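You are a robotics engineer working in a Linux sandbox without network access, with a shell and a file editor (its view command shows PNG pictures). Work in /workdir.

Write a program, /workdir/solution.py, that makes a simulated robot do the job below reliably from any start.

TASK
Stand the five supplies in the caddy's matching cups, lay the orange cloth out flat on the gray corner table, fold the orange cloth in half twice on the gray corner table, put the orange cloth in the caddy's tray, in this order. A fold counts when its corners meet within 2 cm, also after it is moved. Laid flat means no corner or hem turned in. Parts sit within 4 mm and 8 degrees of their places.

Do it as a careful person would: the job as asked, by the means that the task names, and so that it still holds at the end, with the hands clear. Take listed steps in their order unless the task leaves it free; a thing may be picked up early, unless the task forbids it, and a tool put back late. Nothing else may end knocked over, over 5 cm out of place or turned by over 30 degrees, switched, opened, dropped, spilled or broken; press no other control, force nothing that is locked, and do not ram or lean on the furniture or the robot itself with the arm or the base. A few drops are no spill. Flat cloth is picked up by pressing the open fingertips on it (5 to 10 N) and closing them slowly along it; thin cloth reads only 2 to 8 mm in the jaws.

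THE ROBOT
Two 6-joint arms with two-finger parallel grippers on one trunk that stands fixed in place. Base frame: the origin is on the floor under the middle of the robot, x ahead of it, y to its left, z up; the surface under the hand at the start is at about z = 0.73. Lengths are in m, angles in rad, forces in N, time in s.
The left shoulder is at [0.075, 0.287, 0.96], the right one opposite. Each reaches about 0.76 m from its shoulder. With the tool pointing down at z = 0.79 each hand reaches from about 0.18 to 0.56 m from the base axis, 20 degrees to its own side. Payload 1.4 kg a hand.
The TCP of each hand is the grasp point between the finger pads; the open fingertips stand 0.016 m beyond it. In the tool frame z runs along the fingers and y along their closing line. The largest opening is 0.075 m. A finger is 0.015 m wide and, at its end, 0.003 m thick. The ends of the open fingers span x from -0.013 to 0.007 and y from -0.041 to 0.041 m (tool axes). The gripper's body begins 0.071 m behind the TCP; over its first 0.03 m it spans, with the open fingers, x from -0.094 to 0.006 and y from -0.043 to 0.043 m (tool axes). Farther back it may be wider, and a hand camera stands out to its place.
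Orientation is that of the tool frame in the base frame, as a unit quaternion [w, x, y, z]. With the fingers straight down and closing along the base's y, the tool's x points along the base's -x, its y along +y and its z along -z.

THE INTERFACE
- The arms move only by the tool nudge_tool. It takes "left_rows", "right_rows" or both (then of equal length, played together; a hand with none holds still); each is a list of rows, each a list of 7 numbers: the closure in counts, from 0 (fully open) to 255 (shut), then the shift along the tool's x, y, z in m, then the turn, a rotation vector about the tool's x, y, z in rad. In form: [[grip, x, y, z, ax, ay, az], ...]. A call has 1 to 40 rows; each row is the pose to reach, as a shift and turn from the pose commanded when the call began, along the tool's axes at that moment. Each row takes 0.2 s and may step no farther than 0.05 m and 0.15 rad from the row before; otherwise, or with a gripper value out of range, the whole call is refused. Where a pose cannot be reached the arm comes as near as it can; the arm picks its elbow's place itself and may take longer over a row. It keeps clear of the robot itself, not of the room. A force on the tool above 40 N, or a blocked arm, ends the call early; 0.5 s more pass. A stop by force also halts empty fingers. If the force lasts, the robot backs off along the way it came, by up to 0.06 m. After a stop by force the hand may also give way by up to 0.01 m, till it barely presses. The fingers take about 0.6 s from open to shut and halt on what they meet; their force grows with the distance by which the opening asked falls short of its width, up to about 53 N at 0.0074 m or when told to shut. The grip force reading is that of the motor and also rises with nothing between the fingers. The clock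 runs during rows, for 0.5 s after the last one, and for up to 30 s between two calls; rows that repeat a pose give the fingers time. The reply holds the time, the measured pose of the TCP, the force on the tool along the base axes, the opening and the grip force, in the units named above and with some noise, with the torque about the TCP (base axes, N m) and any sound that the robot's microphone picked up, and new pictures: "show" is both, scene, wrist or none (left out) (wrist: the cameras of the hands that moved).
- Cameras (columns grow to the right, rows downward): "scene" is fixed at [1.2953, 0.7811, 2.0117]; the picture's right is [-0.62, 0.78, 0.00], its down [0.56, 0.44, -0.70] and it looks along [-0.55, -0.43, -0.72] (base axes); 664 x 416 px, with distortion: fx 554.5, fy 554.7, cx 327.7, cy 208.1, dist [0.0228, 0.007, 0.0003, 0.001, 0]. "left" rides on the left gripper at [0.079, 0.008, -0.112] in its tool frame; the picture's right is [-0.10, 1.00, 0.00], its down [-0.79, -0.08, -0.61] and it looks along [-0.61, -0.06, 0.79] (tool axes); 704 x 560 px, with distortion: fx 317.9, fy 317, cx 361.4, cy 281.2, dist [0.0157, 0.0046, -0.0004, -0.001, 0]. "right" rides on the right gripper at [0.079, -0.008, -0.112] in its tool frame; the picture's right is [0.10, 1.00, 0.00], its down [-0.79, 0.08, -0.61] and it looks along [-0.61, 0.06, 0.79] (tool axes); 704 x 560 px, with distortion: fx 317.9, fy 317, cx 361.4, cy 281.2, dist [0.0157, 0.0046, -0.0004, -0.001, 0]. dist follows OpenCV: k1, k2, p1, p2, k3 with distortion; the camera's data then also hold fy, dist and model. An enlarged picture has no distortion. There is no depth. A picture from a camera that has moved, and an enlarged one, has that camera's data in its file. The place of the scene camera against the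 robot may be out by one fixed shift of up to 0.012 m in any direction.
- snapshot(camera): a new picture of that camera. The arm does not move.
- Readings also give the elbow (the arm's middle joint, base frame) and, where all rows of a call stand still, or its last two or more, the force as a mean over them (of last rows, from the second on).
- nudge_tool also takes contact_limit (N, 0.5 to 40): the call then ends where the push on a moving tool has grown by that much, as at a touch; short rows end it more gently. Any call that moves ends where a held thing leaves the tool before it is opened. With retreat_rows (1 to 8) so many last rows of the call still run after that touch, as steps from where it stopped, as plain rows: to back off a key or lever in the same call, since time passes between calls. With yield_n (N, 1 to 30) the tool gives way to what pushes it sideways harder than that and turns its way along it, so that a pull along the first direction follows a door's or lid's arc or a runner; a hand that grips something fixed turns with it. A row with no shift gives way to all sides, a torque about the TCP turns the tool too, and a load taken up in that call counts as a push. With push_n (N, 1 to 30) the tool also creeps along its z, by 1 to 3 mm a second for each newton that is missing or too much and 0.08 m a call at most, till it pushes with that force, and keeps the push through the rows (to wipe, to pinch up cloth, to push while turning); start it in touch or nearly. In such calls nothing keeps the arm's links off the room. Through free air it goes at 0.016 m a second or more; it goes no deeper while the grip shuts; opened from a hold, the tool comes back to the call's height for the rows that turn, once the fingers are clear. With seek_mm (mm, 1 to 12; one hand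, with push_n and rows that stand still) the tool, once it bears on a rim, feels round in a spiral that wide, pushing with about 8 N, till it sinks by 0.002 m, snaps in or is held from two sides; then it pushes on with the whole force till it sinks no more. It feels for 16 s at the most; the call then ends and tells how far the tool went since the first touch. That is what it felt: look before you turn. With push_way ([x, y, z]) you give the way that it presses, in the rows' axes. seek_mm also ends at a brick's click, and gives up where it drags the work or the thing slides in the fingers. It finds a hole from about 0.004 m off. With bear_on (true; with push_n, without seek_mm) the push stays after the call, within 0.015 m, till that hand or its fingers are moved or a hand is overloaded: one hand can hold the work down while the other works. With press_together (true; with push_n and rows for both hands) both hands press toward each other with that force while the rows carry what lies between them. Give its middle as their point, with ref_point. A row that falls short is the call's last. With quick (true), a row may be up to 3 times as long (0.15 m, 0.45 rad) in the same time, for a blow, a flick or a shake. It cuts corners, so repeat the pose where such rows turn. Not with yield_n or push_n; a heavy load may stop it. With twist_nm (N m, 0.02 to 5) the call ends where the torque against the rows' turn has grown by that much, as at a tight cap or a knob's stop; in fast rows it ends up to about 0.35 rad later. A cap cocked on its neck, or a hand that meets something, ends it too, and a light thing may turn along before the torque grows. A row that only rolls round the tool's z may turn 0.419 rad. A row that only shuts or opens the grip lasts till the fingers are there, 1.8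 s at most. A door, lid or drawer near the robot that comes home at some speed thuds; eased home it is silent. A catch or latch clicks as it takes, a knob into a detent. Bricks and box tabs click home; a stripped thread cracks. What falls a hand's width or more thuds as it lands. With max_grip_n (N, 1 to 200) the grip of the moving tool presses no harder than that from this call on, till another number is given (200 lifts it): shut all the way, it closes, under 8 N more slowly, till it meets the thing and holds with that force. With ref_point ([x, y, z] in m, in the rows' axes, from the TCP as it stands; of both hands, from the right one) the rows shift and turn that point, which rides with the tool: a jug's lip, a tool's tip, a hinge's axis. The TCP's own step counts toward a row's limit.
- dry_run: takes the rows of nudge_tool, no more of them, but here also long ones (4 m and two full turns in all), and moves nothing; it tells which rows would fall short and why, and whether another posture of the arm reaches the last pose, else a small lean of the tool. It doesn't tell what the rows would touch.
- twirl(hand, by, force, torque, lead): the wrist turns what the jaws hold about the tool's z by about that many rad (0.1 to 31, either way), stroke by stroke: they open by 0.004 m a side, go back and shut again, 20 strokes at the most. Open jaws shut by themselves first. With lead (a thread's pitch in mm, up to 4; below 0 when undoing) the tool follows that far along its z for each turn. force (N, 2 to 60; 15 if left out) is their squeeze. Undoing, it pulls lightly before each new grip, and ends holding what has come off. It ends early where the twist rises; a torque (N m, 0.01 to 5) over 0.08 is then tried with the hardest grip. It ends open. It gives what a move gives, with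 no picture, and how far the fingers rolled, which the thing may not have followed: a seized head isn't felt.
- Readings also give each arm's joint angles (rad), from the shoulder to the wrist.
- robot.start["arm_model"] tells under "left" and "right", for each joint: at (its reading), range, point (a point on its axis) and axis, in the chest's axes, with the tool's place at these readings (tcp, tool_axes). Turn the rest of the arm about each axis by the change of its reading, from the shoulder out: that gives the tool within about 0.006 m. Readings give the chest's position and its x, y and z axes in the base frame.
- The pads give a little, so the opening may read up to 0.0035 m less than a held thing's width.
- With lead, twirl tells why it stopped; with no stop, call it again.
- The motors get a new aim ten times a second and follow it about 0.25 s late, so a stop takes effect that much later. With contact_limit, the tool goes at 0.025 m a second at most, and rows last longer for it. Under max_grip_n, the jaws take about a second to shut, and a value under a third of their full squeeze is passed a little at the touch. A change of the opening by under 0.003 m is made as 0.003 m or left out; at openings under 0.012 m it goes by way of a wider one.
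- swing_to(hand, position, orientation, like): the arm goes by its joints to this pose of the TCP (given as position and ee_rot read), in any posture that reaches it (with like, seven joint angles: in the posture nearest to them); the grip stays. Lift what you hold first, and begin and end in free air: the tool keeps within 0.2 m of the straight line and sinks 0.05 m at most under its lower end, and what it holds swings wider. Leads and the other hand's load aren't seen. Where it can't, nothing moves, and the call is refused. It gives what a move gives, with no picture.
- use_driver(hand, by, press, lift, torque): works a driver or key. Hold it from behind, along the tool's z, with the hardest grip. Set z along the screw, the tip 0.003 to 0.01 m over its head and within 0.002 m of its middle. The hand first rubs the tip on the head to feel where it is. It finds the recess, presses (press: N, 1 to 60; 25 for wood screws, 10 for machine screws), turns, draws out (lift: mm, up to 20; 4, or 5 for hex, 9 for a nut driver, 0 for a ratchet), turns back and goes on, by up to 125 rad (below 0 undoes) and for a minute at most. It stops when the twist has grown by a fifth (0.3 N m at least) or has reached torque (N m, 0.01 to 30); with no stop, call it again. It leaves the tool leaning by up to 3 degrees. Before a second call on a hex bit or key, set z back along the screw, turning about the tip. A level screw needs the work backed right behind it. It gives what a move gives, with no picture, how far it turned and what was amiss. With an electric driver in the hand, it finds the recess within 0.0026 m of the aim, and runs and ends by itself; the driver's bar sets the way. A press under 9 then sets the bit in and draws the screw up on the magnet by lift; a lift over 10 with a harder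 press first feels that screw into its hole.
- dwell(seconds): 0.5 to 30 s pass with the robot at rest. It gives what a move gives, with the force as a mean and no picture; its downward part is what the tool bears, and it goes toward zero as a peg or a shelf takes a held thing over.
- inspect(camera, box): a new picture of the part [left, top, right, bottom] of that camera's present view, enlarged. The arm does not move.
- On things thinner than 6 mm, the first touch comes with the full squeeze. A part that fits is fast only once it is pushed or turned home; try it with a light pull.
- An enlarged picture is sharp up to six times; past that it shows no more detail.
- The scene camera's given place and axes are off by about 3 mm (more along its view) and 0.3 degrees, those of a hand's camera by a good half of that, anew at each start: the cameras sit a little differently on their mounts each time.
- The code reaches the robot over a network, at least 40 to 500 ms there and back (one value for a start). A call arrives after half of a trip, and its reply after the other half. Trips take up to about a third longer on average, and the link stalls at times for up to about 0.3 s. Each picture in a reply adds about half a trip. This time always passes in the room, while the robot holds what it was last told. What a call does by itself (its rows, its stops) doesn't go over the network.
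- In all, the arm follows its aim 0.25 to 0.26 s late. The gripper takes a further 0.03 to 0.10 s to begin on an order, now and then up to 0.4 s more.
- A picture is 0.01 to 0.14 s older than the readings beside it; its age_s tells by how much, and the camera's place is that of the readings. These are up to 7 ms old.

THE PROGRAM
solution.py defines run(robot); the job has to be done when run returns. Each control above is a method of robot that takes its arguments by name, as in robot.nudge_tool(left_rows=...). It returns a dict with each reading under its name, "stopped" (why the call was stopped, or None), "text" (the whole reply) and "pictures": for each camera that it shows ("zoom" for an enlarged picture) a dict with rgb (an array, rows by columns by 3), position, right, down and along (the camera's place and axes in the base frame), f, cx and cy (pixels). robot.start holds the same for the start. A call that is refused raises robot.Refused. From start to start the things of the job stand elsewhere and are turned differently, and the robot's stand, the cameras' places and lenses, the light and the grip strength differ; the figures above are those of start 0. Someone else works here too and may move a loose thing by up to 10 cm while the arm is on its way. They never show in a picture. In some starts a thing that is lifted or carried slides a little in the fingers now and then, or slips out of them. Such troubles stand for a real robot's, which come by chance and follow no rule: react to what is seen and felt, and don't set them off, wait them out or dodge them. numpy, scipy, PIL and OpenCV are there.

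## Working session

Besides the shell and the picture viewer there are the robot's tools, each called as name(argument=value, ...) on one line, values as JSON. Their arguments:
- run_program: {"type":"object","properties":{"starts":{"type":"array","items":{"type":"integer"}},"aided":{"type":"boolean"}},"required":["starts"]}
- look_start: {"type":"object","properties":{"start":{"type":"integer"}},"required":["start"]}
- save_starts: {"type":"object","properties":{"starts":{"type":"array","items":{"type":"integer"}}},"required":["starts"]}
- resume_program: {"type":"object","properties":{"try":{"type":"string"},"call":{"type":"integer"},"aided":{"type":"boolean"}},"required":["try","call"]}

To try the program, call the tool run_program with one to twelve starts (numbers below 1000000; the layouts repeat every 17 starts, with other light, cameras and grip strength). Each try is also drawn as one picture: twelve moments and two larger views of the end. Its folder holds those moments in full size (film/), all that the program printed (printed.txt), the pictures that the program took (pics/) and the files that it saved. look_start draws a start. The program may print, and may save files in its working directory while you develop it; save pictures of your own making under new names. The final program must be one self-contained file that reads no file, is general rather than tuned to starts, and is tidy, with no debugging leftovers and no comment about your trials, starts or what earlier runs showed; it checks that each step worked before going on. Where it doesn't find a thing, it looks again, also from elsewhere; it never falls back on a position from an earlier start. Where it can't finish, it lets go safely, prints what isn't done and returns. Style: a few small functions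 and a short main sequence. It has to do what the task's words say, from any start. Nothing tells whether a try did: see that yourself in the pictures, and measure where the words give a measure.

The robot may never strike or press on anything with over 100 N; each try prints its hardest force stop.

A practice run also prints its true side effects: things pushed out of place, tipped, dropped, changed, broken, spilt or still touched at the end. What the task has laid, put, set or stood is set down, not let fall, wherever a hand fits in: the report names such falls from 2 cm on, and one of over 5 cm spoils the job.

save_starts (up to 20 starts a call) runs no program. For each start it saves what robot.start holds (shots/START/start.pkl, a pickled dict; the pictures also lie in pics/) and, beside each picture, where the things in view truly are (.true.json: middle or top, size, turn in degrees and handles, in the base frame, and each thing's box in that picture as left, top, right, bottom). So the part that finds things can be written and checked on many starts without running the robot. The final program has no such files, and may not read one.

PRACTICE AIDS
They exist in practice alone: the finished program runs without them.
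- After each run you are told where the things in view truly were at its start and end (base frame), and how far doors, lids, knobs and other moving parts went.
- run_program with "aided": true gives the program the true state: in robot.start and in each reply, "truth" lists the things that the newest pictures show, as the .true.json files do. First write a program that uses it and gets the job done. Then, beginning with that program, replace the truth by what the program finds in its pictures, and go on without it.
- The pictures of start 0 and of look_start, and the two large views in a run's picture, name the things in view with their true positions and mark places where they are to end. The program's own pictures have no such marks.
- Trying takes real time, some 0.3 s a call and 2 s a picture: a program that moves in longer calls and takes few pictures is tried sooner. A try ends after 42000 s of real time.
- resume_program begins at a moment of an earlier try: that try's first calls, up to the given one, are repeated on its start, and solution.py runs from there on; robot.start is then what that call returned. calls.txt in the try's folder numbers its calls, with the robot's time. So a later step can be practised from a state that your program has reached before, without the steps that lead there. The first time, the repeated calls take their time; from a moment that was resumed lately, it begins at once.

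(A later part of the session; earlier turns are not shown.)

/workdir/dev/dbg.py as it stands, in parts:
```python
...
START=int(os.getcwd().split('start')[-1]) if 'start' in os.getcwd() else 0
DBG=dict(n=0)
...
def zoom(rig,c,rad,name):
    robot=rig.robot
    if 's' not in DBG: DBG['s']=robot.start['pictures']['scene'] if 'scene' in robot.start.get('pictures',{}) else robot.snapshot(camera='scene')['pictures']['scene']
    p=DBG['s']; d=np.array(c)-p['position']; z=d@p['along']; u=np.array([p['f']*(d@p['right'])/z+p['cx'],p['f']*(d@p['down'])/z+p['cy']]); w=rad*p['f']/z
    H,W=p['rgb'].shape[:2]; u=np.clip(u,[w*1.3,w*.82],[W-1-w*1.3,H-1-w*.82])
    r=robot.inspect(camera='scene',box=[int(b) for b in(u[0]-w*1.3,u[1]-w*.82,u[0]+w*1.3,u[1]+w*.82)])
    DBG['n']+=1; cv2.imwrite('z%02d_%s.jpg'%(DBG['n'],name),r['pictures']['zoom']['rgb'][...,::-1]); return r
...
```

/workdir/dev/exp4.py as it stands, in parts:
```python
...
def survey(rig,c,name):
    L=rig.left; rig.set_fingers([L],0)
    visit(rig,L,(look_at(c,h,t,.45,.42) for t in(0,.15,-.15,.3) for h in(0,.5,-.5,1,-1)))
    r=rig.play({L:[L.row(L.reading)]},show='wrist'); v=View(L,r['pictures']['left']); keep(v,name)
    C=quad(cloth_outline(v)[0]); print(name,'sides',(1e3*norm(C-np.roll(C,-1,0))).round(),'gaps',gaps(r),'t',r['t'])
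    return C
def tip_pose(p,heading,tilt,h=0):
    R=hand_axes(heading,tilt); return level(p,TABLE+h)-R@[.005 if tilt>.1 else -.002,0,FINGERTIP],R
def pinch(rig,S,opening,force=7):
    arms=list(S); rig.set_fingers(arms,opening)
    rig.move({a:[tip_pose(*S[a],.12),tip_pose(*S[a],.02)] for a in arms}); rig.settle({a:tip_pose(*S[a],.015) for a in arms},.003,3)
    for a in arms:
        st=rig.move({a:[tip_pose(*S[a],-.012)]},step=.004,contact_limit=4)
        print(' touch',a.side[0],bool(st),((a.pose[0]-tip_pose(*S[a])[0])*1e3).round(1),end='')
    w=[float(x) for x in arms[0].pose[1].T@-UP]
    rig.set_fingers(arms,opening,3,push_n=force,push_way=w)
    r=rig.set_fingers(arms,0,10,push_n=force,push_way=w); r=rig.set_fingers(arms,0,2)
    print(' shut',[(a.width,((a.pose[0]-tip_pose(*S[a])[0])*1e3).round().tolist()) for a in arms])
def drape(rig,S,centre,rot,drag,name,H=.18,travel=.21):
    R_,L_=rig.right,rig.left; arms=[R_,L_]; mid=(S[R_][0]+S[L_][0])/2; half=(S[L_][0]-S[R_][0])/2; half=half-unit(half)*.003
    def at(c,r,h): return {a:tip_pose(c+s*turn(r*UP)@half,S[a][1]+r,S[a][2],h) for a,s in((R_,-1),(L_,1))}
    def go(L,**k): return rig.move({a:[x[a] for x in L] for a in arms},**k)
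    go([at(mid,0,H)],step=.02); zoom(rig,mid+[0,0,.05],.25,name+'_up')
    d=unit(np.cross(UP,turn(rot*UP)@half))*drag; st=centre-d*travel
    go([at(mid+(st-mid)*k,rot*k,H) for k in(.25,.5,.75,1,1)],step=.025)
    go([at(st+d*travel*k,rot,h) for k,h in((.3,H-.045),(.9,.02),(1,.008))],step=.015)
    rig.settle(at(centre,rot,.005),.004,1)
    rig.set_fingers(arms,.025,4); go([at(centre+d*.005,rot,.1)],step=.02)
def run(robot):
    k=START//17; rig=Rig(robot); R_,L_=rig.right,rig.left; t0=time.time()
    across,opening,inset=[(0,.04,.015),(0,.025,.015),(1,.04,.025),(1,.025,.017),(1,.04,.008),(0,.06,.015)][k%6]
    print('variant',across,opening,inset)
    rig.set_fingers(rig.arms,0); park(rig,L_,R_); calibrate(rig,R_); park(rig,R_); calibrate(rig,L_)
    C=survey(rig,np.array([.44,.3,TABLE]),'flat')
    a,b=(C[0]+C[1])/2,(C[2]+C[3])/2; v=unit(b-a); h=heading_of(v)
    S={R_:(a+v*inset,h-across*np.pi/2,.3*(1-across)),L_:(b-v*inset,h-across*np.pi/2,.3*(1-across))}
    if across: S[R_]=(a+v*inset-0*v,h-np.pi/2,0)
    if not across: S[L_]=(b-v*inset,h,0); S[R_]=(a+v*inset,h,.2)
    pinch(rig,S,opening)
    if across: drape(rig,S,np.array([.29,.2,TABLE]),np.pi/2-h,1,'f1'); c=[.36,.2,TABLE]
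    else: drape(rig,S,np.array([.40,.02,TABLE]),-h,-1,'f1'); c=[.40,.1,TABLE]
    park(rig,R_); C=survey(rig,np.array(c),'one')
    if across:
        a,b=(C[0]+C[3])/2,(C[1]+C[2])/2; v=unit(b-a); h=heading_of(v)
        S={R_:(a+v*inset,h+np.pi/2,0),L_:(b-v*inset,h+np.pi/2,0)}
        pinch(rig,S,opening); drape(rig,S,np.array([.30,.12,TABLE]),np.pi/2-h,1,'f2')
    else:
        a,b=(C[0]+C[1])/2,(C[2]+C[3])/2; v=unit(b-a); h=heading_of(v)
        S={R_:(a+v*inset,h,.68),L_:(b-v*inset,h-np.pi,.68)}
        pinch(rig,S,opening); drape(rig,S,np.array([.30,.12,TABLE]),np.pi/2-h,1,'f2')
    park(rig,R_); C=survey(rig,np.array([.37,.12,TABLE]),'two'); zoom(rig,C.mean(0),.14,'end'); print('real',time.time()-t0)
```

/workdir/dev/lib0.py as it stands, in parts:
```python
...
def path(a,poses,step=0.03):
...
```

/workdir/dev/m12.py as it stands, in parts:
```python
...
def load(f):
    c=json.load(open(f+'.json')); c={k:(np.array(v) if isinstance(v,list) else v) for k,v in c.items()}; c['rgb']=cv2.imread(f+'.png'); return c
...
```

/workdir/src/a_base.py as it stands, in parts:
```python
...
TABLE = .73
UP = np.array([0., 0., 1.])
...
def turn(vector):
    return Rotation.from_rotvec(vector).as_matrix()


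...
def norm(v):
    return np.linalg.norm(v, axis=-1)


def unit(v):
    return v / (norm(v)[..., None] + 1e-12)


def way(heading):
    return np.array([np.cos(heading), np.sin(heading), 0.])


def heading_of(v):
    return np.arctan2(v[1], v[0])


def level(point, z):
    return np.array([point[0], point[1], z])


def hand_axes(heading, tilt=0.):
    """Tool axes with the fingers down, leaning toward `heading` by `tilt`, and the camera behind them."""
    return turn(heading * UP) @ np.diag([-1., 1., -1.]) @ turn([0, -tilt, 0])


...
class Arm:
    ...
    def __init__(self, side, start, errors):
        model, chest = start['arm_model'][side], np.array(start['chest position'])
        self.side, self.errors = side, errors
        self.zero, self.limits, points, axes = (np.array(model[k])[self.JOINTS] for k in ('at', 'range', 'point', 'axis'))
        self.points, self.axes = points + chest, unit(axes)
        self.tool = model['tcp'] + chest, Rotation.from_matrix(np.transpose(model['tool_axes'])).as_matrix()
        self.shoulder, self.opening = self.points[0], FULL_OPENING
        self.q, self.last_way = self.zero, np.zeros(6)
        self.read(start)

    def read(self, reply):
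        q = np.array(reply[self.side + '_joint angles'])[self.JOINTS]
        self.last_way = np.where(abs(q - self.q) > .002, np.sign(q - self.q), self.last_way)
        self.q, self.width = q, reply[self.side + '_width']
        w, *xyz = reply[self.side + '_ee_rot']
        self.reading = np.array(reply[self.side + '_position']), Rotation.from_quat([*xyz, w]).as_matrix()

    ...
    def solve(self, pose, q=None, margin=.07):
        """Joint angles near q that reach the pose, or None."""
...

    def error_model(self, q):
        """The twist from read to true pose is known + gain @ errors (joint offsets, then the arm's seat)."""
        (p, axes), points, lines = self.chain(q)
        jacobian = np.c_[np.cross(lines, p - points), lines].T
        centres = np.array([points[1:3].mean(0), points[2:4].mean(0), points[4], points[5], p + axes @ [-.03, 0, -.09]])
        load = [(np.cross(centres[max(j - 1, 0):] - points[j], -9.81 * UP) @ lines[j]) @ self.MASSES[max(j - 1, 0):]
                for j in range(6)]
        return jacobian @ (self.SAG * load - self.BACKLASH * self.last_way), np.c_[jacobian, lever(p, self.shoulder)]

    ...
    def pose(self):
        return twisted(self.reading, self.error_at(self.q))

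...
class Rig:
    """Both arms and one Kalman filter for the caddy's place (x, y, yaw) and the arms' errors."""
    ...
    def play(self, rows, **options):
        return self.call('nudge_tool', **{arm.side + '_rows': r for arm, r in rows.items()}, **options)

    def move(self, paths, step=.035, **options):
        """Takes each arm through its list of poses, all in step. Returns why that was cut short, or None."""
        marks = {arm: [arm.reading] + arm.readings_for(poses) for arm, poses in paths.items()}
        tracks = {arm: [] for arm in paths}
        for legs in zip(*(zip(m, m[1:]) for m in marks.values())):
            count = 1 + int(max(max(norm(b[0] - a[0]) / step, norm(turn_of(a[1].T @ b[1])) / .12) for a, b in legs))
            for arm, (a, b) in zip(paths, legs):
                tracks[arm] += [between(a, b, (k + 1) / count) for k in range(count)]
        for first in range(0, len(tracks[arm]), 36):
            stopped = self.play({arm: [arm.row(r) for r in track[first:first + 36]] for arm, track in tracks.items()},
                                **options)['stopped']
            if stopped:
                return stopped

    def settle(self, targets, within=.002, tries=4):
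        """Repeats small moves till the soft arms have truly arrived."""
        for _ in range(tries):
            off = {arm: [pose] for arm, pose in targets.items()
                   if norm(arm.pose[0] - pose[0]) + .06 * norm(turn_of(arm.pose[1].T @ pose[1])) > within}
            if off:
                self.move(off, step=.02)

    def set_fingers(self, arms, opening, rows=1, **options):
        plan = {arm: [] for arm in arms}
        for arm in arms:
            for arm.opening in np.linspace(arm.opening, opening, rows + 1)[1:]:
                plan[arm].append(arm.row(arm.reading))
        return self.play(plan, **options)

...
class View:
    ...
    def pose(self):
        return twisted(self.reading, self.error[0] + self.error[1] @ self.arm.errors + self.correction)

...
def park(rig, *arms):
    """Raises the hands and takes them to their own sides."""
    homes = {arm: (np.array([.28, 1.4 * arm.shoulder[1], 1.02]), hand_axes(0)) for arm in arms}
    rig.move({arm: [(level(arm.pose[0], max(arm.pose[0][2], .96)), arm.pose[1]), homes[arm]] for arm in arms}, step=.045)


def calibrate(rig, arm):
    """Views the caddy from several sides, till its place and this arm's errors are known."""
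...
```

View /workdir/runs/007_start3/film.png

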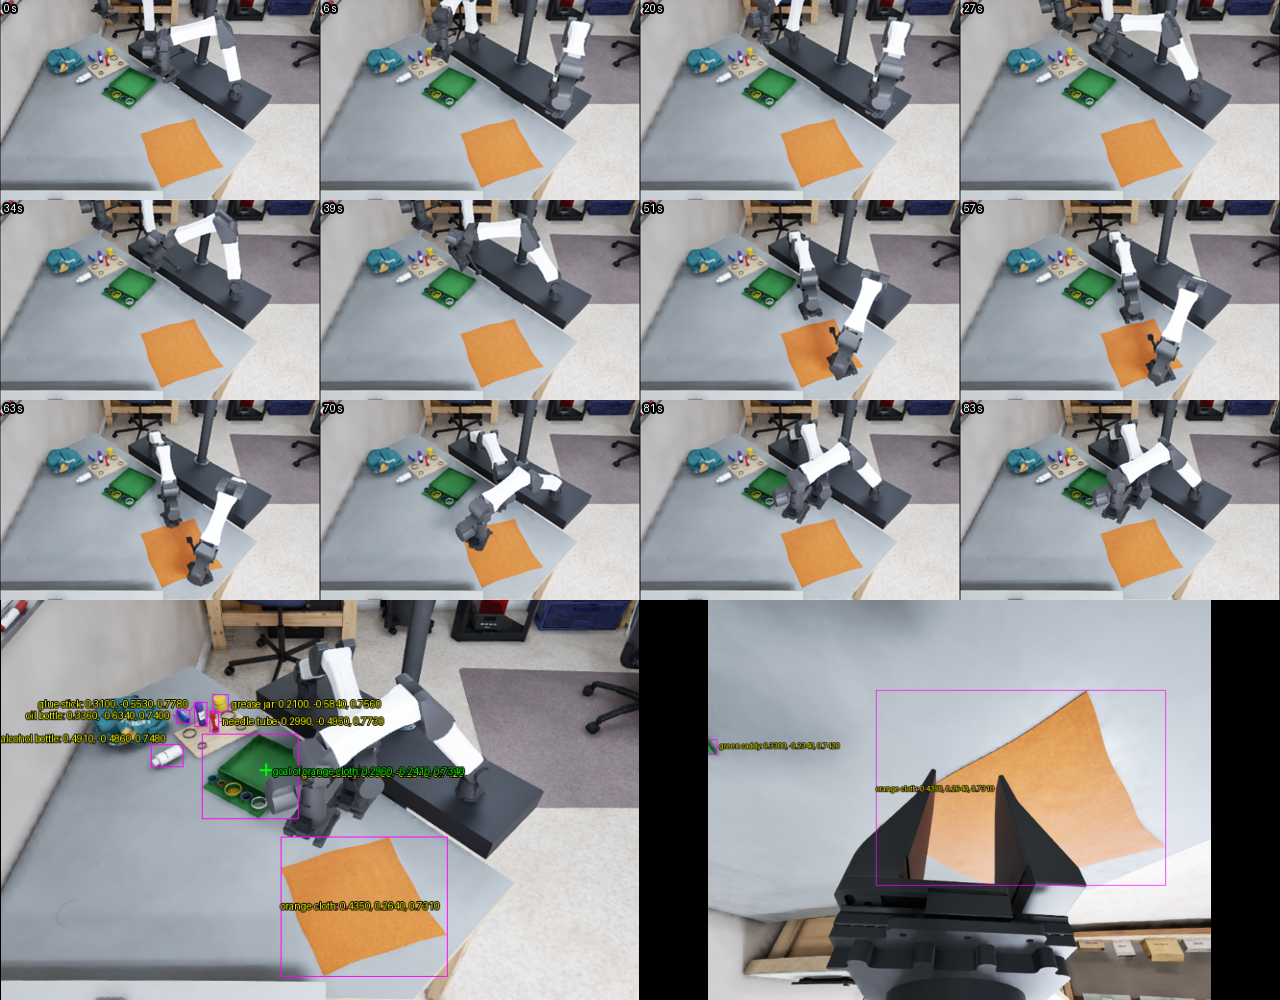

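```bash
cd /workdir; cat >> dev/dbg.py <<'E'
_call=Rig.call
def _logged(self,control,**k):
    r=_call(self,control,**k); DBG['c']=DBG.get('c',0)+1; DBG['r']=r
    opts={a:(len(b) if a.endswith('rows') else np.round(b,2).tolist() if isinstance(b,list) else b) for a,b in k.items()}
    extra={a:b for a,b in r.items() if not a.startswith(('left','right','chest','stopped in')) and a not in('t','text','truth','pictures','stopped')}
    with open('trace.txt','a') as f:
        print(DBG['c'],r['t'],opts,*[f"| {a.side[0]} {a.pose[0]} q{a.q.round(2)} w{a.width} F{r[a.side+'_wrist_force']}" for a in self.arms if a.side+'_rows' in k],r['stopped'] or '',extra or '',file=f)
    with open('texts.txt','a') as f: print(DBG['c'],r['text'][:700],'\n',file=f)
    return r
Rig.call=_logged
E
python3 - <<'E'
s=open('dev/exp4.py').read()
s=s.replace("    pinch(rig,S,opening)\n    if across: drape","    pinch(rig,S,opening); return\n    if across: drape")
open('/tmp/e.py','w').write(s)
E
cat src/a_base.py dev/dbg.py /tmp/e.py > solution.py; python3 -c "import solution"
```

```text
(no output)
```

run_program(starts=[3], aided=true)

```text
start 3: the program ran to its end; ended at 63 s after 32 calls; force stops 0; side effects: bed cloth is still touched; picture: runs/008_start3/film.png
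truly, at the start (base frame, m): green caddy middle [0.33, -0.234, 0.742], turned -78.0 degrees; alcohol bottle middle [0.491, -0.486, 0.748], turned -91.0 degrees; glue stick middle [0.31, -0.553, 0.778], turned -151.0 degrees; grease jar middle [0.21, -0.584, 0.756], turned 16.0 degrees; needle tube middle [0.299, -0.495, 0.773], turned -94.0 degrees; oil bottle middle [0.336, -0.634, 0.74], turned -4.0 degrees; orange cloth middle [0.435, 0.264, 0.731], its own corners [[0.356, 0.471, 0.731], [0.233, 0.195, 0.731], [0.508, 0.066, 0.731], [0.63, 0.342, 0.733]], 100% lying open; gray corner table top [0.42, -0.191, 0.73], turned -90.0 degrees; caddy's tray top [0.296, -0.241, 0.734], turned -78.0 degrees; supplies board middle [0.299, -0.495, 0.736], turned -94.0 degrees; teal t-shirt middle [0.493, -0.696, 0.772], its own corners (two of the hem, then the upper outer ends) [[0.398, -0.706, 0.732], [0.515, -0.683, 0.731], [0.399, -0.77, 0.74], [0.417, -0.633, 0.733]], the middle of its top edge [0.577, -0.749, 0.74], 11% lying open
truly, at the end (base frame, m): green caddy middle [0.33, -0.234, 0.742], turned -78.0 degrees; alcohol bottle middle [0.491, -0.486, 0.748], turned -91.0 degrees; glue stick middle [0.31, -0.553, 0.778], turned -151.0 degrees; grease jar middle [0.21, -0.584, 0.756], turned 16.0 degrees; needle tube middle [0.299, -0.495, 0.773], turned -94.0 degrees; oil bottle middle [0.336, -0.634, 0.74], turned -4.0 degrees; orange cloth middle [0.437, 0.264, 0.731], its own corners [[0.366, 0.472, 0.731], [0.234, 0.199, 0.731], [0.508, 0.066, 0.731], [0.63, 0.342, 0.733]], 100% lying open; gray corner table top [0.42, -0.191, 0.73], turned -90.0 degrees; caddy's tray top [0.296, -0.241, 0.734], turned -78.0 degrees
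variant 0 0.04 0.015
flat sides [298. 294. 291. 300.] gaps [302, 301, 303, 302, 432, 423] t 43.5
 touch r True [ -8.3 -23.4  48.2] touch l True [-0.4 -0.2 23.1] shut [(0.0, [-8.0, -22.0, -1.0]), (0.0, [5.0, -2.0, -1.0])]
```

```bash
cd /workdir; cut -c1-420 runs/008_start3/trace.txt; grep -A6 '^24 ' runs/008_start3/texts.txt
```

```text
1 1.2 {'left_rows': 1, 'right_rows': 1} | l [0.272 0.032 0.946] q[0.81 0.38 1.5  1.26 1.58 0.81] w0.0 F[0.7, 0.5, 0.1] | r [ 0.199 -0.516  1.023] q[-0.87  0.05  1.6   1.49  1.58 -0.86] w0.0 F[0.2, 0.5, 0.5]  
2 3.8 {'left_rows': 10, 'right_rows': 10} | l [0.276 0.421 1.019] q[-0.43  0.06  1.61  1.47  1.58 -0.43] w0.0 F[-3.0, -2.4, -2.4] | r [ 0.278 -0.421  1.021] q[-0.43  0.07  1.58  1.48  1.57 -0.43] w0.0 F[-2.8, 0.9, -2.6]  
3 5.8 {'right_rows': 7} | r [ 0.349 -0.201  0.966] q[0.33 0.1  1.75 1.08 1.57 0.  ] w0.0 F[-2.4, -1.4, 0.0]  
4 6.6 {'right_rows': 1, 'show': 'wrist'} | r [ 0.349 -0.201  0.965] q[0.33 0.11 1.75 1.08 1.57 0.  ] w0.0 F[-2.3, -0.6, -1.0]  
5 9.9 {'right_rows': 9} | r [ 0.314 -0.285  0.965] q[ 0.13 -0.05  1.92  1.2   1.47 -1.02] w0.0 F[1.9, 1.2, 0.5]  
6 10.7 {'right_rows': 1, 'show': 'wrist'} | r [ 0.314 -0.285  0.965] q[ 0.13 -0.05  1.92  1.2   1.47 -1.02] w0.0 F[1.6, 0.5, 1.1]  
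7 15.1 {'right_rows': 17} | r [ 0.281 -0.198  0.968] q[ 0.36 -0.08  1.93  1.23  1.71  1.02] w0.0 F[1.2, -0.4, 0.0]  
8 15.9 {'right_rows': 1, 'show': 'wrist'} | r [ 0.281 -0.198  0.969] q[ 0.36 -0.08  1.93  1.23  1.71  1.02] w0.0 F[1.0, -0.2, -0.4]  
9 19.6 {'right_rows': 13} | r [ 0.27  -0.289  0.962] q[ 0.06 -0.27  2.11  1.12  1.44 -0.64] w0.0 F[0.8, 0.6, -0.1]  
10 20.4 {'right_rows': 1, 'show': 'wrist'} | r [ 0.27  -0.289  0.962] q[ 0.06 -0.27  2.11  1.12  1.44 -0.64] w0.0 F[1.1, 1.2, 2.3]  
11 23.0 {'right_rows': 8} | r [ 0.278 -0.418  1.017] q[-0.42  0.1   1.59  1.49  1.59 -0.4 ] w0.0 F[-3.3, 1.2, -3.9]  
12 26.4 {'left_rows': 14} | l [ 0.278 -0.129  0.953] q[1.1  0.61 1.13 0.97 1.56 0.01] w0.0 F[-2.7, 4.6, -2.1]  
13 27.2 {'left_rows': 1, 'show': 'wrist'} | l [ 0.278 -0.129  0.953] q[1.1  0.61 1.13 0.97 1.56 0.01] w0.0 F[-1.7, 4.9, -1.3]  
14 30.3 {'left_rows': 10} | l [ 0.393 -0.1    0.929] q[ 0.78  1.04  0.47  1.44  1.04 -1.21] w0.0 F[-6.8, 6.1, -1.1]  
15 31.1 {'left_rows': 1, 'show': 'wrist'} | l [ 0.393 -0.1    0.929] q[ 0.78  1.04  0.46  1.44  1.04 -1.21] w0.0 F[-5.0, 2.9, -1.1]  
16 33.9 {'left_rows': 9} | l [ 0.265 -0.088  0.911] q[ 1.06  0.32  1.79  0.45  1.5  -0.08] w0.0 F[0.6, -1.6, 0.5]  
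17 34.7 {'left_rows': 1, 'show': 'wrist'} | l [ 0.265 -0.088  0.911] q[ 1.06  0.32  1.79  0.45  1.49 -0.08] w0.0 F[0.9, -2.1, -0.8]  
18 37.0 {'left_rows': 6} | l [ 0.328 -0.104  0.947] q[ 0.93  0.65  1.1   1.01  1.27 -0.66] w0.0 F[-3.7, 4.6, -1.7]  
19 37.8 {'left_rows': 1, 'show': 'wrist'} | l [ 0.328 -0.104  0.947] q[ 0.93  0.65  1.1   1.01  1.27 -0.66] w0.0 F[-4.1, 3.4, -1.2]  
20 39.0 {'left_rows': 1} | l [ 0.328 -0.104  0.947] q[ 0.93  0.65  1.1   1.01  1.27 -0.66] w0.0 F[-3.9, 3.8, -1.8]  
21 42.7 {'left_rows': 15} | l [0.297 0.3   1.001] q[-0.01 -0.06  1.78  1.3   1.53 -0.08] w0.0 F[-1.4, 0.4, -1.2]  
22 43.5 {'left_rows': 1, 'show': 'wrist'} | l [0.297 0.3   1.001] q[-0.01 -0.06  1.78  1.3   1.53 -0.08] w0.0 F[-1.0, -0.6, -1.2]  
23 44.8 {'right_rows': 1, 'left_rows': 1} | l [0.297 0.3   1.002] q[-0.01 -0.06  1.77  1.31  1.53 -0.08] w0.04 F[-0.1, 0.2, -1.1] | r [ 0.279 -0.418  1.017] q[-0.42  0.1   1.58  1.49  1.59 -0.4 ] w0.04 F[-1.3, 1.4, -0.4]  
24 49.0 {'right_rows': 21, 'left_rows': 21} | l [0.465 0.392 0.881] q[-0.3   0.73  1.22  1.18  1.54  0.74] w0.04 F[-3.1, -1.9, -0.7] | r [0.367 0.107 0.879] q[ 0.91  1.21  0.3   1.46  1.52 -0.1 ] w0.04 F[-1.9, -2.3, 1.3]  
25 50.4 {'right_rows': 7, 'left_rows': 7} | l [0.473 0.395 0.816] q[-0.3   0.83  1.31  1.    1.54  0.78] w0.04 F[-2.4, -1.9, 1.1] | r [0.364 0.127 0.816] q[ 0.94  1.34  0.29  1.35  1.52 -0.12] w0.04 F[-0.9, -2.2, 0.3]  
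26 51.2 {'right_rows': 4, 'left_rows': 4} | l [0.473 0.395 0.803] q[-0.3   0.86  1.31  0.98  1.54  0.79] w0.04 F[-1.9, -1.0, 0.9] | r [0.363 0.131 0.807] q[ 0.95  1.37  0.27  1.34  1.53 -0.12] w0.04 F[0.1, 0.0, 0.0]  
27 52.0 {'right_rows': 3, 'left_rows': 3} | l [0.475 0.395 0.79 ] q[-0.3   0.88  1.32  0.94  1.54  0.79] w0.04 F[-0.9, 0.0, 1.5] | r [0.36  0.128 0.788] q[ 0.96  1.38  0.33  1.3   1.54 -0.13] w0.04 F[-0.2, 0.7, -0.1]  
28 53.2 {'right_rows': 16, 'contact_limit': 4} | r [0.362 0.131 0.795] q[ 0.96  1.38  0.3   1.31  1.54 -0.13] w0.04 F[-1.3, -2.0, 0.6] stopped in row 3 (right hand): the force on the tool changed by as much as was asked; the commanded pose now lies on the row's line, as far along as the tool got 
29 55.4 {'left_rows': 14, 'contact_limit': 4} | l [0.474 0.395 0.769] q[-0.3   0.92  1.34  0.89  1.54  0.79] w0.04 F[-1.9, -2.1, 0.6] stopped in row 8 (left hand): the force on the tool changed by as much as was asked; the commanded pose now lies on the row's line, as far along as the tool got 
30 56.6 {'right_rows': 3, 'left_rows': 3, 'push_n': 7, 'push_way': [0.18, -0.03, 0.98]} | l [0.478 0.396 0.769] q[-0.3   0.92  1.34  0.88  1.54  0.79] w0.04 F[0.9, -0.1, 0.5] | r [0.359 0.128 0.776] q[ 0.95  1.36  0.4   1.25  1.54 -0.13] w0.04 F[-0.4, -1.1, 0.1]  
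31 62.0 {'right_rows': 10, 'left_rows': 10, 'push_n': 7, 'push_way': [0.18, -0.03, 0.98]} | l [0.48  0.393 0.745] q[-0.3   0.96  1.37  0.8   1.54  0.8 ] w0.0 F[0.3, 1.7, 9.4] | r [0.362 0.132 0.746] q[ 0.95  1.33  0.58  1.06  1.54 -0.13] w0.0 F[2.0, 2.6, 7.6]  
32 63.0 {'right_rows': 2, 'left_rows': 2} | l [0.48  0.393 0.745] q[-0.3   0.96  1.37  0.8   1.54  0.81] w0.0 F[-0.7, 2.2, 9.6] | r [0.362 0.132 0.746] q[ 0.95  1.33  0.58  1.06  1.54 -0.13] w0.0 F[1.4, 3.0, 6.6]  
24 t: 49.0
left_position: [0.4676, 0.3901, 0.8823]
left_ee_rot: [0.002, -0.498, 0.867, -0.014]
left_wrist_force: [-3.1, -1.9, -0.7]
left_ft_torque: [-0.03, 0.0, -0.03]
left_width: 0.04
left_finger_force: 0.0
```

```bash
cd /workdir; grep -A22 '^24 ' runs/008_start3/texts.txt | tail -14; sed -i "s/r\['text'\]\[:700\]/[l for l in r['text'].split('\\\\n') if not l.startswith(('left','right','chest','t:','truth'))]/" dev/dbg.py; tail -3 dev/dbg.py; python3 -c "
import pickle;st=pickle.load(open('shots/3/start.pkl','rb'));print(st['arm_model']['right'])"
```

```text
right_position: [0.3666, 0.1024, 0.8835]
right_ee_rot: [0.068, -0.485, 0.87, 0.059]
right_wrist_force: [-1.9, -2.3, 1.3]
right_ft_torque: [0.02, -0.09, -0.1]
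right_width: 0.04
right_finger_force: 0.0
right_joint angles: [0.911, 1.211, 0.0, 0.297, 1.461, 1.517, -0.101]
right_elbow: [0.2242, -0.0891, 1.0529]
right hand out of reach, approached as far as the arm can: row 17 (row 17: joint 4 a 

25 t: 50.4
left_position: [0.4742, 0.3938, 0.8173]
left_ee_rot: [-0.003, -0.518, 0.855, -0.013]
left_wrist_force: [-2.4, -1.9, 1.1]
    with open('texts.txt','a') as f: print(DBG['c'],[l for l in r['text'].split('\n') if not l.startswith(('left','right','chest','t:','truth'))],'\n',file=f)
    return r
Rig.call=_logged
{'at': [-0.86638, 0.05236, 0.0, 1.59575, 1.48859, 1.57813, -0.86167], 'range': [[-2.58309, 3.01942], [-1.53589, 2.05949], [0.0, 0.0], [0.03491, 3.05433], [-1.53589, 1.53589], [0.03491, 3.10669], [-2.05949, 2.05949]], 'point': [[0.06, -0.3, -0.0409], [0.073, -0.3152, 0.0], [0.073, -0.3152, 0.0], [0.0819, -0.3258, 0.2636], [0.2431, -0.5154, 0.3045], [0.2689, -0.5458, 0.2307], [0.2432, -0.516, 0.1952]], 'axis': [[0.0, 0.0, 1.0], [0.762, 0.6476, 0.0], [0.0, 0.0, 0.0], [0.762, 0.6476, 0.0], [0.762, 0.6476, 0.0], [-0.6476, 0.762, -0.005], [-0.0024, -0.0085, -1.0]], 'slides': [False, False, False, False, False, False, False], 'tcp': [0.1989, -0.5169, 0.0643], 'tool_axes': [[-1.0, 0.0048, 0.0023], [0.0047, 1.0, -0.0085], [-0.0024, -0.0085, -1.0]]}
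```

```bash
cd /workdir/dev; cat > t2.py <<'E'
import sys,pickle
sys.path.insert(0,'../src')
from a_base import *
class R: pass
r=R(); r.start=pickle.load(open('../shots/3/start.pkl','rb')); rig=Rig(r); a=rig.right
q0=np.array([.8,.5,1.3,1,1.57,0])
for z in(.746,.80,.86,.92,.98,1.05):
    row=[]
    for t in(-.7,-.4,-.2,0,.15,.3,.45,.6,.75,.9,1.2):
        ok=[];q=q0
        for d in np.arange(.15,.85,.01):
            s=a.solve((level(a.shoulder+d*way(.8),z),hand_axes(.8,t)),q,.1)
            if s is not None and s[2]>.35: ok.append(d);q=s
        row.append('%4.2f:%s'%(t,'%.2f-%.2f'%(ok[0],ok[-1]) if ok else '    -    '))
    print(z,*row)
E
python3 t2.py
```

```text
0.746 -0.70:0.15-0.29 -0.40:0.15-0.38 -0.20:0.15-0.44 0.00:0.15-0.49 0.15:0.15-0.52 0.30:0.16-0.56 0.45:0.20-0.60 0.60:0.23-0.63 0.75:0.27-0.66 0.90:0.29-0.69 1.20:0.44-0.73
0.8 -0.70:0.15-0.26 -0.40:0.15-0.36 -0.20:0.15-0.42 0.00:0.15-0.48 0.15:0.15-0.52 0.30:0.15-0.55 0.45:0.17-0.59 0.60:0.21-0.63 0.75:0.26-0.66 0.90:0.29-0.69 1.20:0.38-0.74
0.86 -0.70:0.15-0.21 -0.40:0.15-0.32 -0.20:0.15-0.39 0.00:0.15-0.46 0.15:0.15-0.50 0.30:0.15-0.54 0.45:0.15-0.58 0.60:0.15-0.62 0.75:0.19-0.65 0.90:0.26-0.69 1.20:0.34-0.74
0.92 -0.70:    -     -0.40:0.15-0.24 -0.20:0.15-0.34 0.00:0.15-0.42 0.15:0.15-0.48 0.30:0.15-0.52 0.45:0.15-0.56 0.60:0.15-0.60 0.75:0.15-0.64 0.90:0.15-0.67 1.20:0.30-0.73
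0.98 -0.70:    -     -0.40:    -     -0.20:    -     0.00:0.15-0.35 0.15:0.15-0.42 0.30:0.15-0.48 0.45:0.15-0.53 0.60:0.15-0.57 0.75:0.15-0.61 0.90:0.15-0.65 1.20:0.20-0.72
1.05 -0.70:    -     -0.40:    -     -0.20:    -     0.00:    -     0.15:    -     0.30:0.16-0.40 0.45:0.15-0.48 0.60:0.15-0.52 0.75:0.15-0.57 0.90:0.15-0.61 1.20:0.15-0.69
```

```bash
cd /workdir; python3 - <<'E'
s=open('src/a_base.py').read()
s=s.replace("""        self.shoulder, self.opening""","""        self.limits[2, 0] = .25  # keeps the elbow from straightening
        self.shoulder, self.opening""")
s=s.replace('''    def error_model(self, q):''','''    def leaned(self, pose):
        """The pose with the fingers swung outward just enough to be in reach."""
        axis = np.cross(way(heading_of(pose[0] - self.shoulder)), UP)
        options = ((pose[0], turn(angle * axis) @ pose[1]) for angle in np.arange(0, 1, .1))
        return next((option for option in options if self.solve(option, margin=.13) is not None), pose)

    def error_model(self, q):''')
s=s.replace("""            stopped = self.play({arm: [arm.row(r) for r in track[first:first + 36]] for arm, track in tracks.items()},
                                **options)['stopped']
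            if stopped:
                return stopped
""","""            rows = {arm: [arm.row(r) for r in track[first:first + 36]] for arm, track in tracks.items()}
            stopped = self.play(rows, **options)['stopped']
            if stopped or any(norm(arm.reading[0] - track[:first + 36][-1][0]) > .03 for arm, track in tracks.items()):
                return stopped or 'fell short'
""")
s=s.replace("homes[arm]] for arm in arms}","homes[arm]] for arm in arms}").replace("[(level(arm.pose[0], max(arm.pose[0][2], .96)), arm.pose[1]), homes","[arm.leaned((level(arm.pose[0], max(arm.pose[0][2], .96)), arm.pose[1])), homes")
open('src/a_base.py','w').write(s)
s=open('dev/dbg.py').read()
s=s.replace("if not l.startswith(('left','right','chest','t:','truth'))","if not l.startswith(('left_','right_','chest','t:','truth'))")
s=s.replace("r['stopped'] or '',extra or '',file=f)","[l for l in r['text'].split('\\n') if not l.startswith(('left_','right_','chest','t:','truth')) and 'png' not in l and l] or '',file=f)")
s=s.replace("    with open('texts.txt'","    #with open('texts.txt'")
open('dev/dbg.py','w').write(s)
s=open('dev/exp4.py').read()
i=s.index('def pinch')
s=s[:i]+'''def pinch(rig,S,opening,force=7):
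    arms=list(S); rig.set_fingers(arms,opening)
    st=rig.move({a:[a.leaned(tip_pose(*S[a],.12)),tip_pose(*S[a],.02)] for a in arms}); rig.settle({a:tip_pose(*S[a],.008) for a in arms},.003,3)
    err=lambda:[((a.pose[0]-tip_pose(*S[a])[0])*1e3).round().astype(int).tolist() for a in arms]
    print(' hover',st,err(),end='')
    rig.move({a:[tip_pose(*S[a],-.003)] for a in arms},step=.004); print(' down',err(),end='')
    w=[float(x) for x in arms[0].pose[1].T@-UP]
    rig.set_fingers(arms,opening,5,push_n=force,push_way=w); print(' press',err(),end='')
    r=rig.set_fingers(arms,0,10,push_n=force,push_way=w); r=rig.set_fingers(arms,0,2)
    print(' shut',[a.width for a in arms],err())
def drape(rig,S,centre,rot,drag,name,H=.18,travel=.21):
    R_,L_=rig.right,rig.left; arms=[R_,L_]; mid=(S[R_][0]+S[L_][0])/2; half=(S[L_][0]-S[R_][0])/2; half=half-unit(half)*.003
    def at(c,r,h): return {a:a.leaned(tip_pose(c+s*turn(r*UP)@half,S[a][1]+r,S[a][2],h)) for a,s in((R_,-1),(L_,1))}
    def go(L,**k):
        st=rig.move({a:[x[a] for x in L] for a in arms},**k)
        if st: print('STOP',st)
    go([at(mid,0,H/2),at(mid,0,H)],step=.02); zoom(rig,mid+[0,0,.05],.25,name+'_up')
    d=unit(np.cross(UP,turn(rot*UP)@half))*drag; st=centre-d*travel
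    go([at(mid+(st-mid)*k,rot*k,H) for k in(.25,.5,.75,1,1)],step=.025)
    go([at(st+d*travel*k,rot,h) for k,h in((.3,H-.045),(.9,.025),(1,.01))],step=.015)
    rig.settle(at(centre,rot,.005),.004,1); zoom(rig,centre-d*.07,.2,name+'_down')
    rig.set_fingers(arms,.025,4); go([at(centre+d*.005,rot,.1)],step=.02)
def run(robot):
    k=START//17; rig=Rig(robot); R_,L_=rig.right,rig.left; t0=time.time()
    across,opening,inset,force=[(0,.04,.015,7),(0,.025,.015,7),(0,.06,.015,7),(0,.04,.005,7),(1,.04,.02,7),(0,.04,.03,10)][k%6]
    print('variant',across,opening,inset,force)
    rig.set_fingers(rig.arms,0); park(rig,L_,R_); calibrate(rig,R_); park(rig,R_); calibrate(rig,L_)
    C=survey(rig,np.array([.44,.3,TABLE]),'flat')
    a,b=(C[0]+C[1])/2,(C[2]+C[3])/2; v=unit(b-a); h=heading_of(v)
    S={R_:(a+v*inset,h,.4),L_:(b-v*inset,h-across*np.pi/2,.4*(1-across))}
    pinch(rig,S,opening,force); drape(rig,S,np.array([.42,.02,TABLE]),-h,-1,'f1')
    park(rig,R_); C=survey(rig,np.array([.42,.1,TABLE]),'one')
    if norm(C[0]-C[3])>.2: return
    a,b=(C[0]+C[1])/2,(C[2]+C[3])/2; v=unit(b-a); h=heading_of(v)
    S={R_:(a+v*inset,h,.68),L_:(b-v*inset,h-np.pi/2,0) if across else (b-v*inset,h-np.pi,.68)}
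    pinch(rig,S,opening,force); drape(rig,S,np.array([.30,.08,TABLE]),np.pi/2-h,1,'f2')
    park(rig,R_); C=survey(rig,np.array([.37,.08,TABLE]),'two'); zoom(rig,C.mean(0),.14,'end'); print('real',time.time()-t0)
'''
open('dev/exp4.py','w').write(s)
E
cat src/a_base.py dev/dbg.py dev/exp4.py > solution.py; python3 -c "import solution"
```

```text
(no output)
```

run_program(starts=[3], aided=true)

```text
start 3: the program ran to its end; ended at 123 s after 63 calls; force stops 0; side effects: none; picture: runs/009_start3/film.png
truly, at the start (base frame, m): green caddy middle [0.33, -0.234, 0.742], turned -78.0 degrees; alcohol bottle middle [0.491, -0.486, 0.748], turned -91.0 degrees; glue stick middle [0.31, -0.553, 0.778], turned -151.0 degrees; grease jar middle [0.21, -0.584, 0.756], turned 16.0 degrees; needle tube middle [0.299, -0.495, 0.773], turned -94.0 degrees; oil bottle middle [0.336, -0.634, 0.74], turned -4.0 degrees; orange cloth middle [0.435, 0.264, 0.731], its own corners [[0.356, 0.471, 0.731], [0.233, 0.195, 0.731], [0.508, 0.066, 0.731], [0.63, 0.342, 0.733]], 100% lying open; gray corner table top [0.42, -0.191, 0.73], turned -90.0 degrees; caddy's tray top [0.296, -0.241, 0.734], turned -78.0 degrees; supplies board middle [0.299, -0.495, 0.736], turned -94.0 degrees; teal t-shirt middle [0.493, -0.696, 0.772], its own corners (two of the hem, then the upper outer ends) [[0.398, -0.706, 0.732], [0.515, -0.683, 0.731], [0.399, -0.77, 0.74], [0.417, -0.633, 0.733]], the middle of its top edge [0.577, -0.749, 0.74], 11% lying open
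truly, at the end (base frame, m): green caddy middle [0.33, -0.234, 0.742], turned -78.0 degrees; alcohol bottle middle [0.491, -0.486, 0.748], turned -91.0 degrees; glue stick middle [0.31, -0.553, 0.778], turned -151.0 degrees; grease jar middle [0.21, -0.584, 0.756], turned 16.0 degrees; needle tube middle [0.299, -0.495, 0.773], turned -94.0 degrees; oil bottle middle [0.336, -0.634, 0.74], turned -4.0 degrees; orange cloth middle [0.368, 0.025, 0.739], its own corners [[0.456, 0.123, 0.731], [0.398, 0.144, 0.731], [0.435, -0.012, 0.731], [0.484, -0.036, 0.731]], 37% lying open; gray corner table top [0.42, -0.191, 0.73], turned -90.0 degrees; caddy's tray top [0.296, -0.241, 0.734], turned -78.0 degrees; supplies board middle [0.299, -0.495, 0.736], turned -94.0 degrees; teal t-shirt middle [0.493, -0.696, 0.772], its own corners (two of the hem, then the upper outer ends) [[0.398, -0.706, 0.732], [0.515, -0.683, 0.731], [0.399, -0.77, 0.74], [0.417, -0.633, 0.733]], the middle of its top edge [0.577, -0.749, 0.74], 11% lying open
variant 0 0.04 0.015 7
flat sides [298. 294. 287. 300.] gaps [302, 301, 303, 302, 432, 423] t 43.5
 hover None [[0, -1, 8], [-1, 0, 6]] down [[0, -1, 2], [-2, 1, 1]] press [[2, 2, 1], [-2, 1, 1]] shut [0.002, 0.0021] [[12, 20, 0], [12, 9, 0]]
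STOP fell short
STOP fell short
STOP fell short
one sides [304. 138. 297. 143.] gaps [301, 301, 23, 30, 324, 279] t 83.4
 hover None [[0, -1, 6], [-2, 0, 8]] down [[1, 0, 2], [-1, -1, 0]] press [[4, 4, 1], [0, -3, 0]] shut [0.0018, 0.0018] [[13, 16, 0], [8, -10, -1]]
STOP fell short
two sides [ 84. 190. 170. 158.] gaps [61, 54, 160, 161, 136, 199] t 122.7
real 630.4258878231049
```

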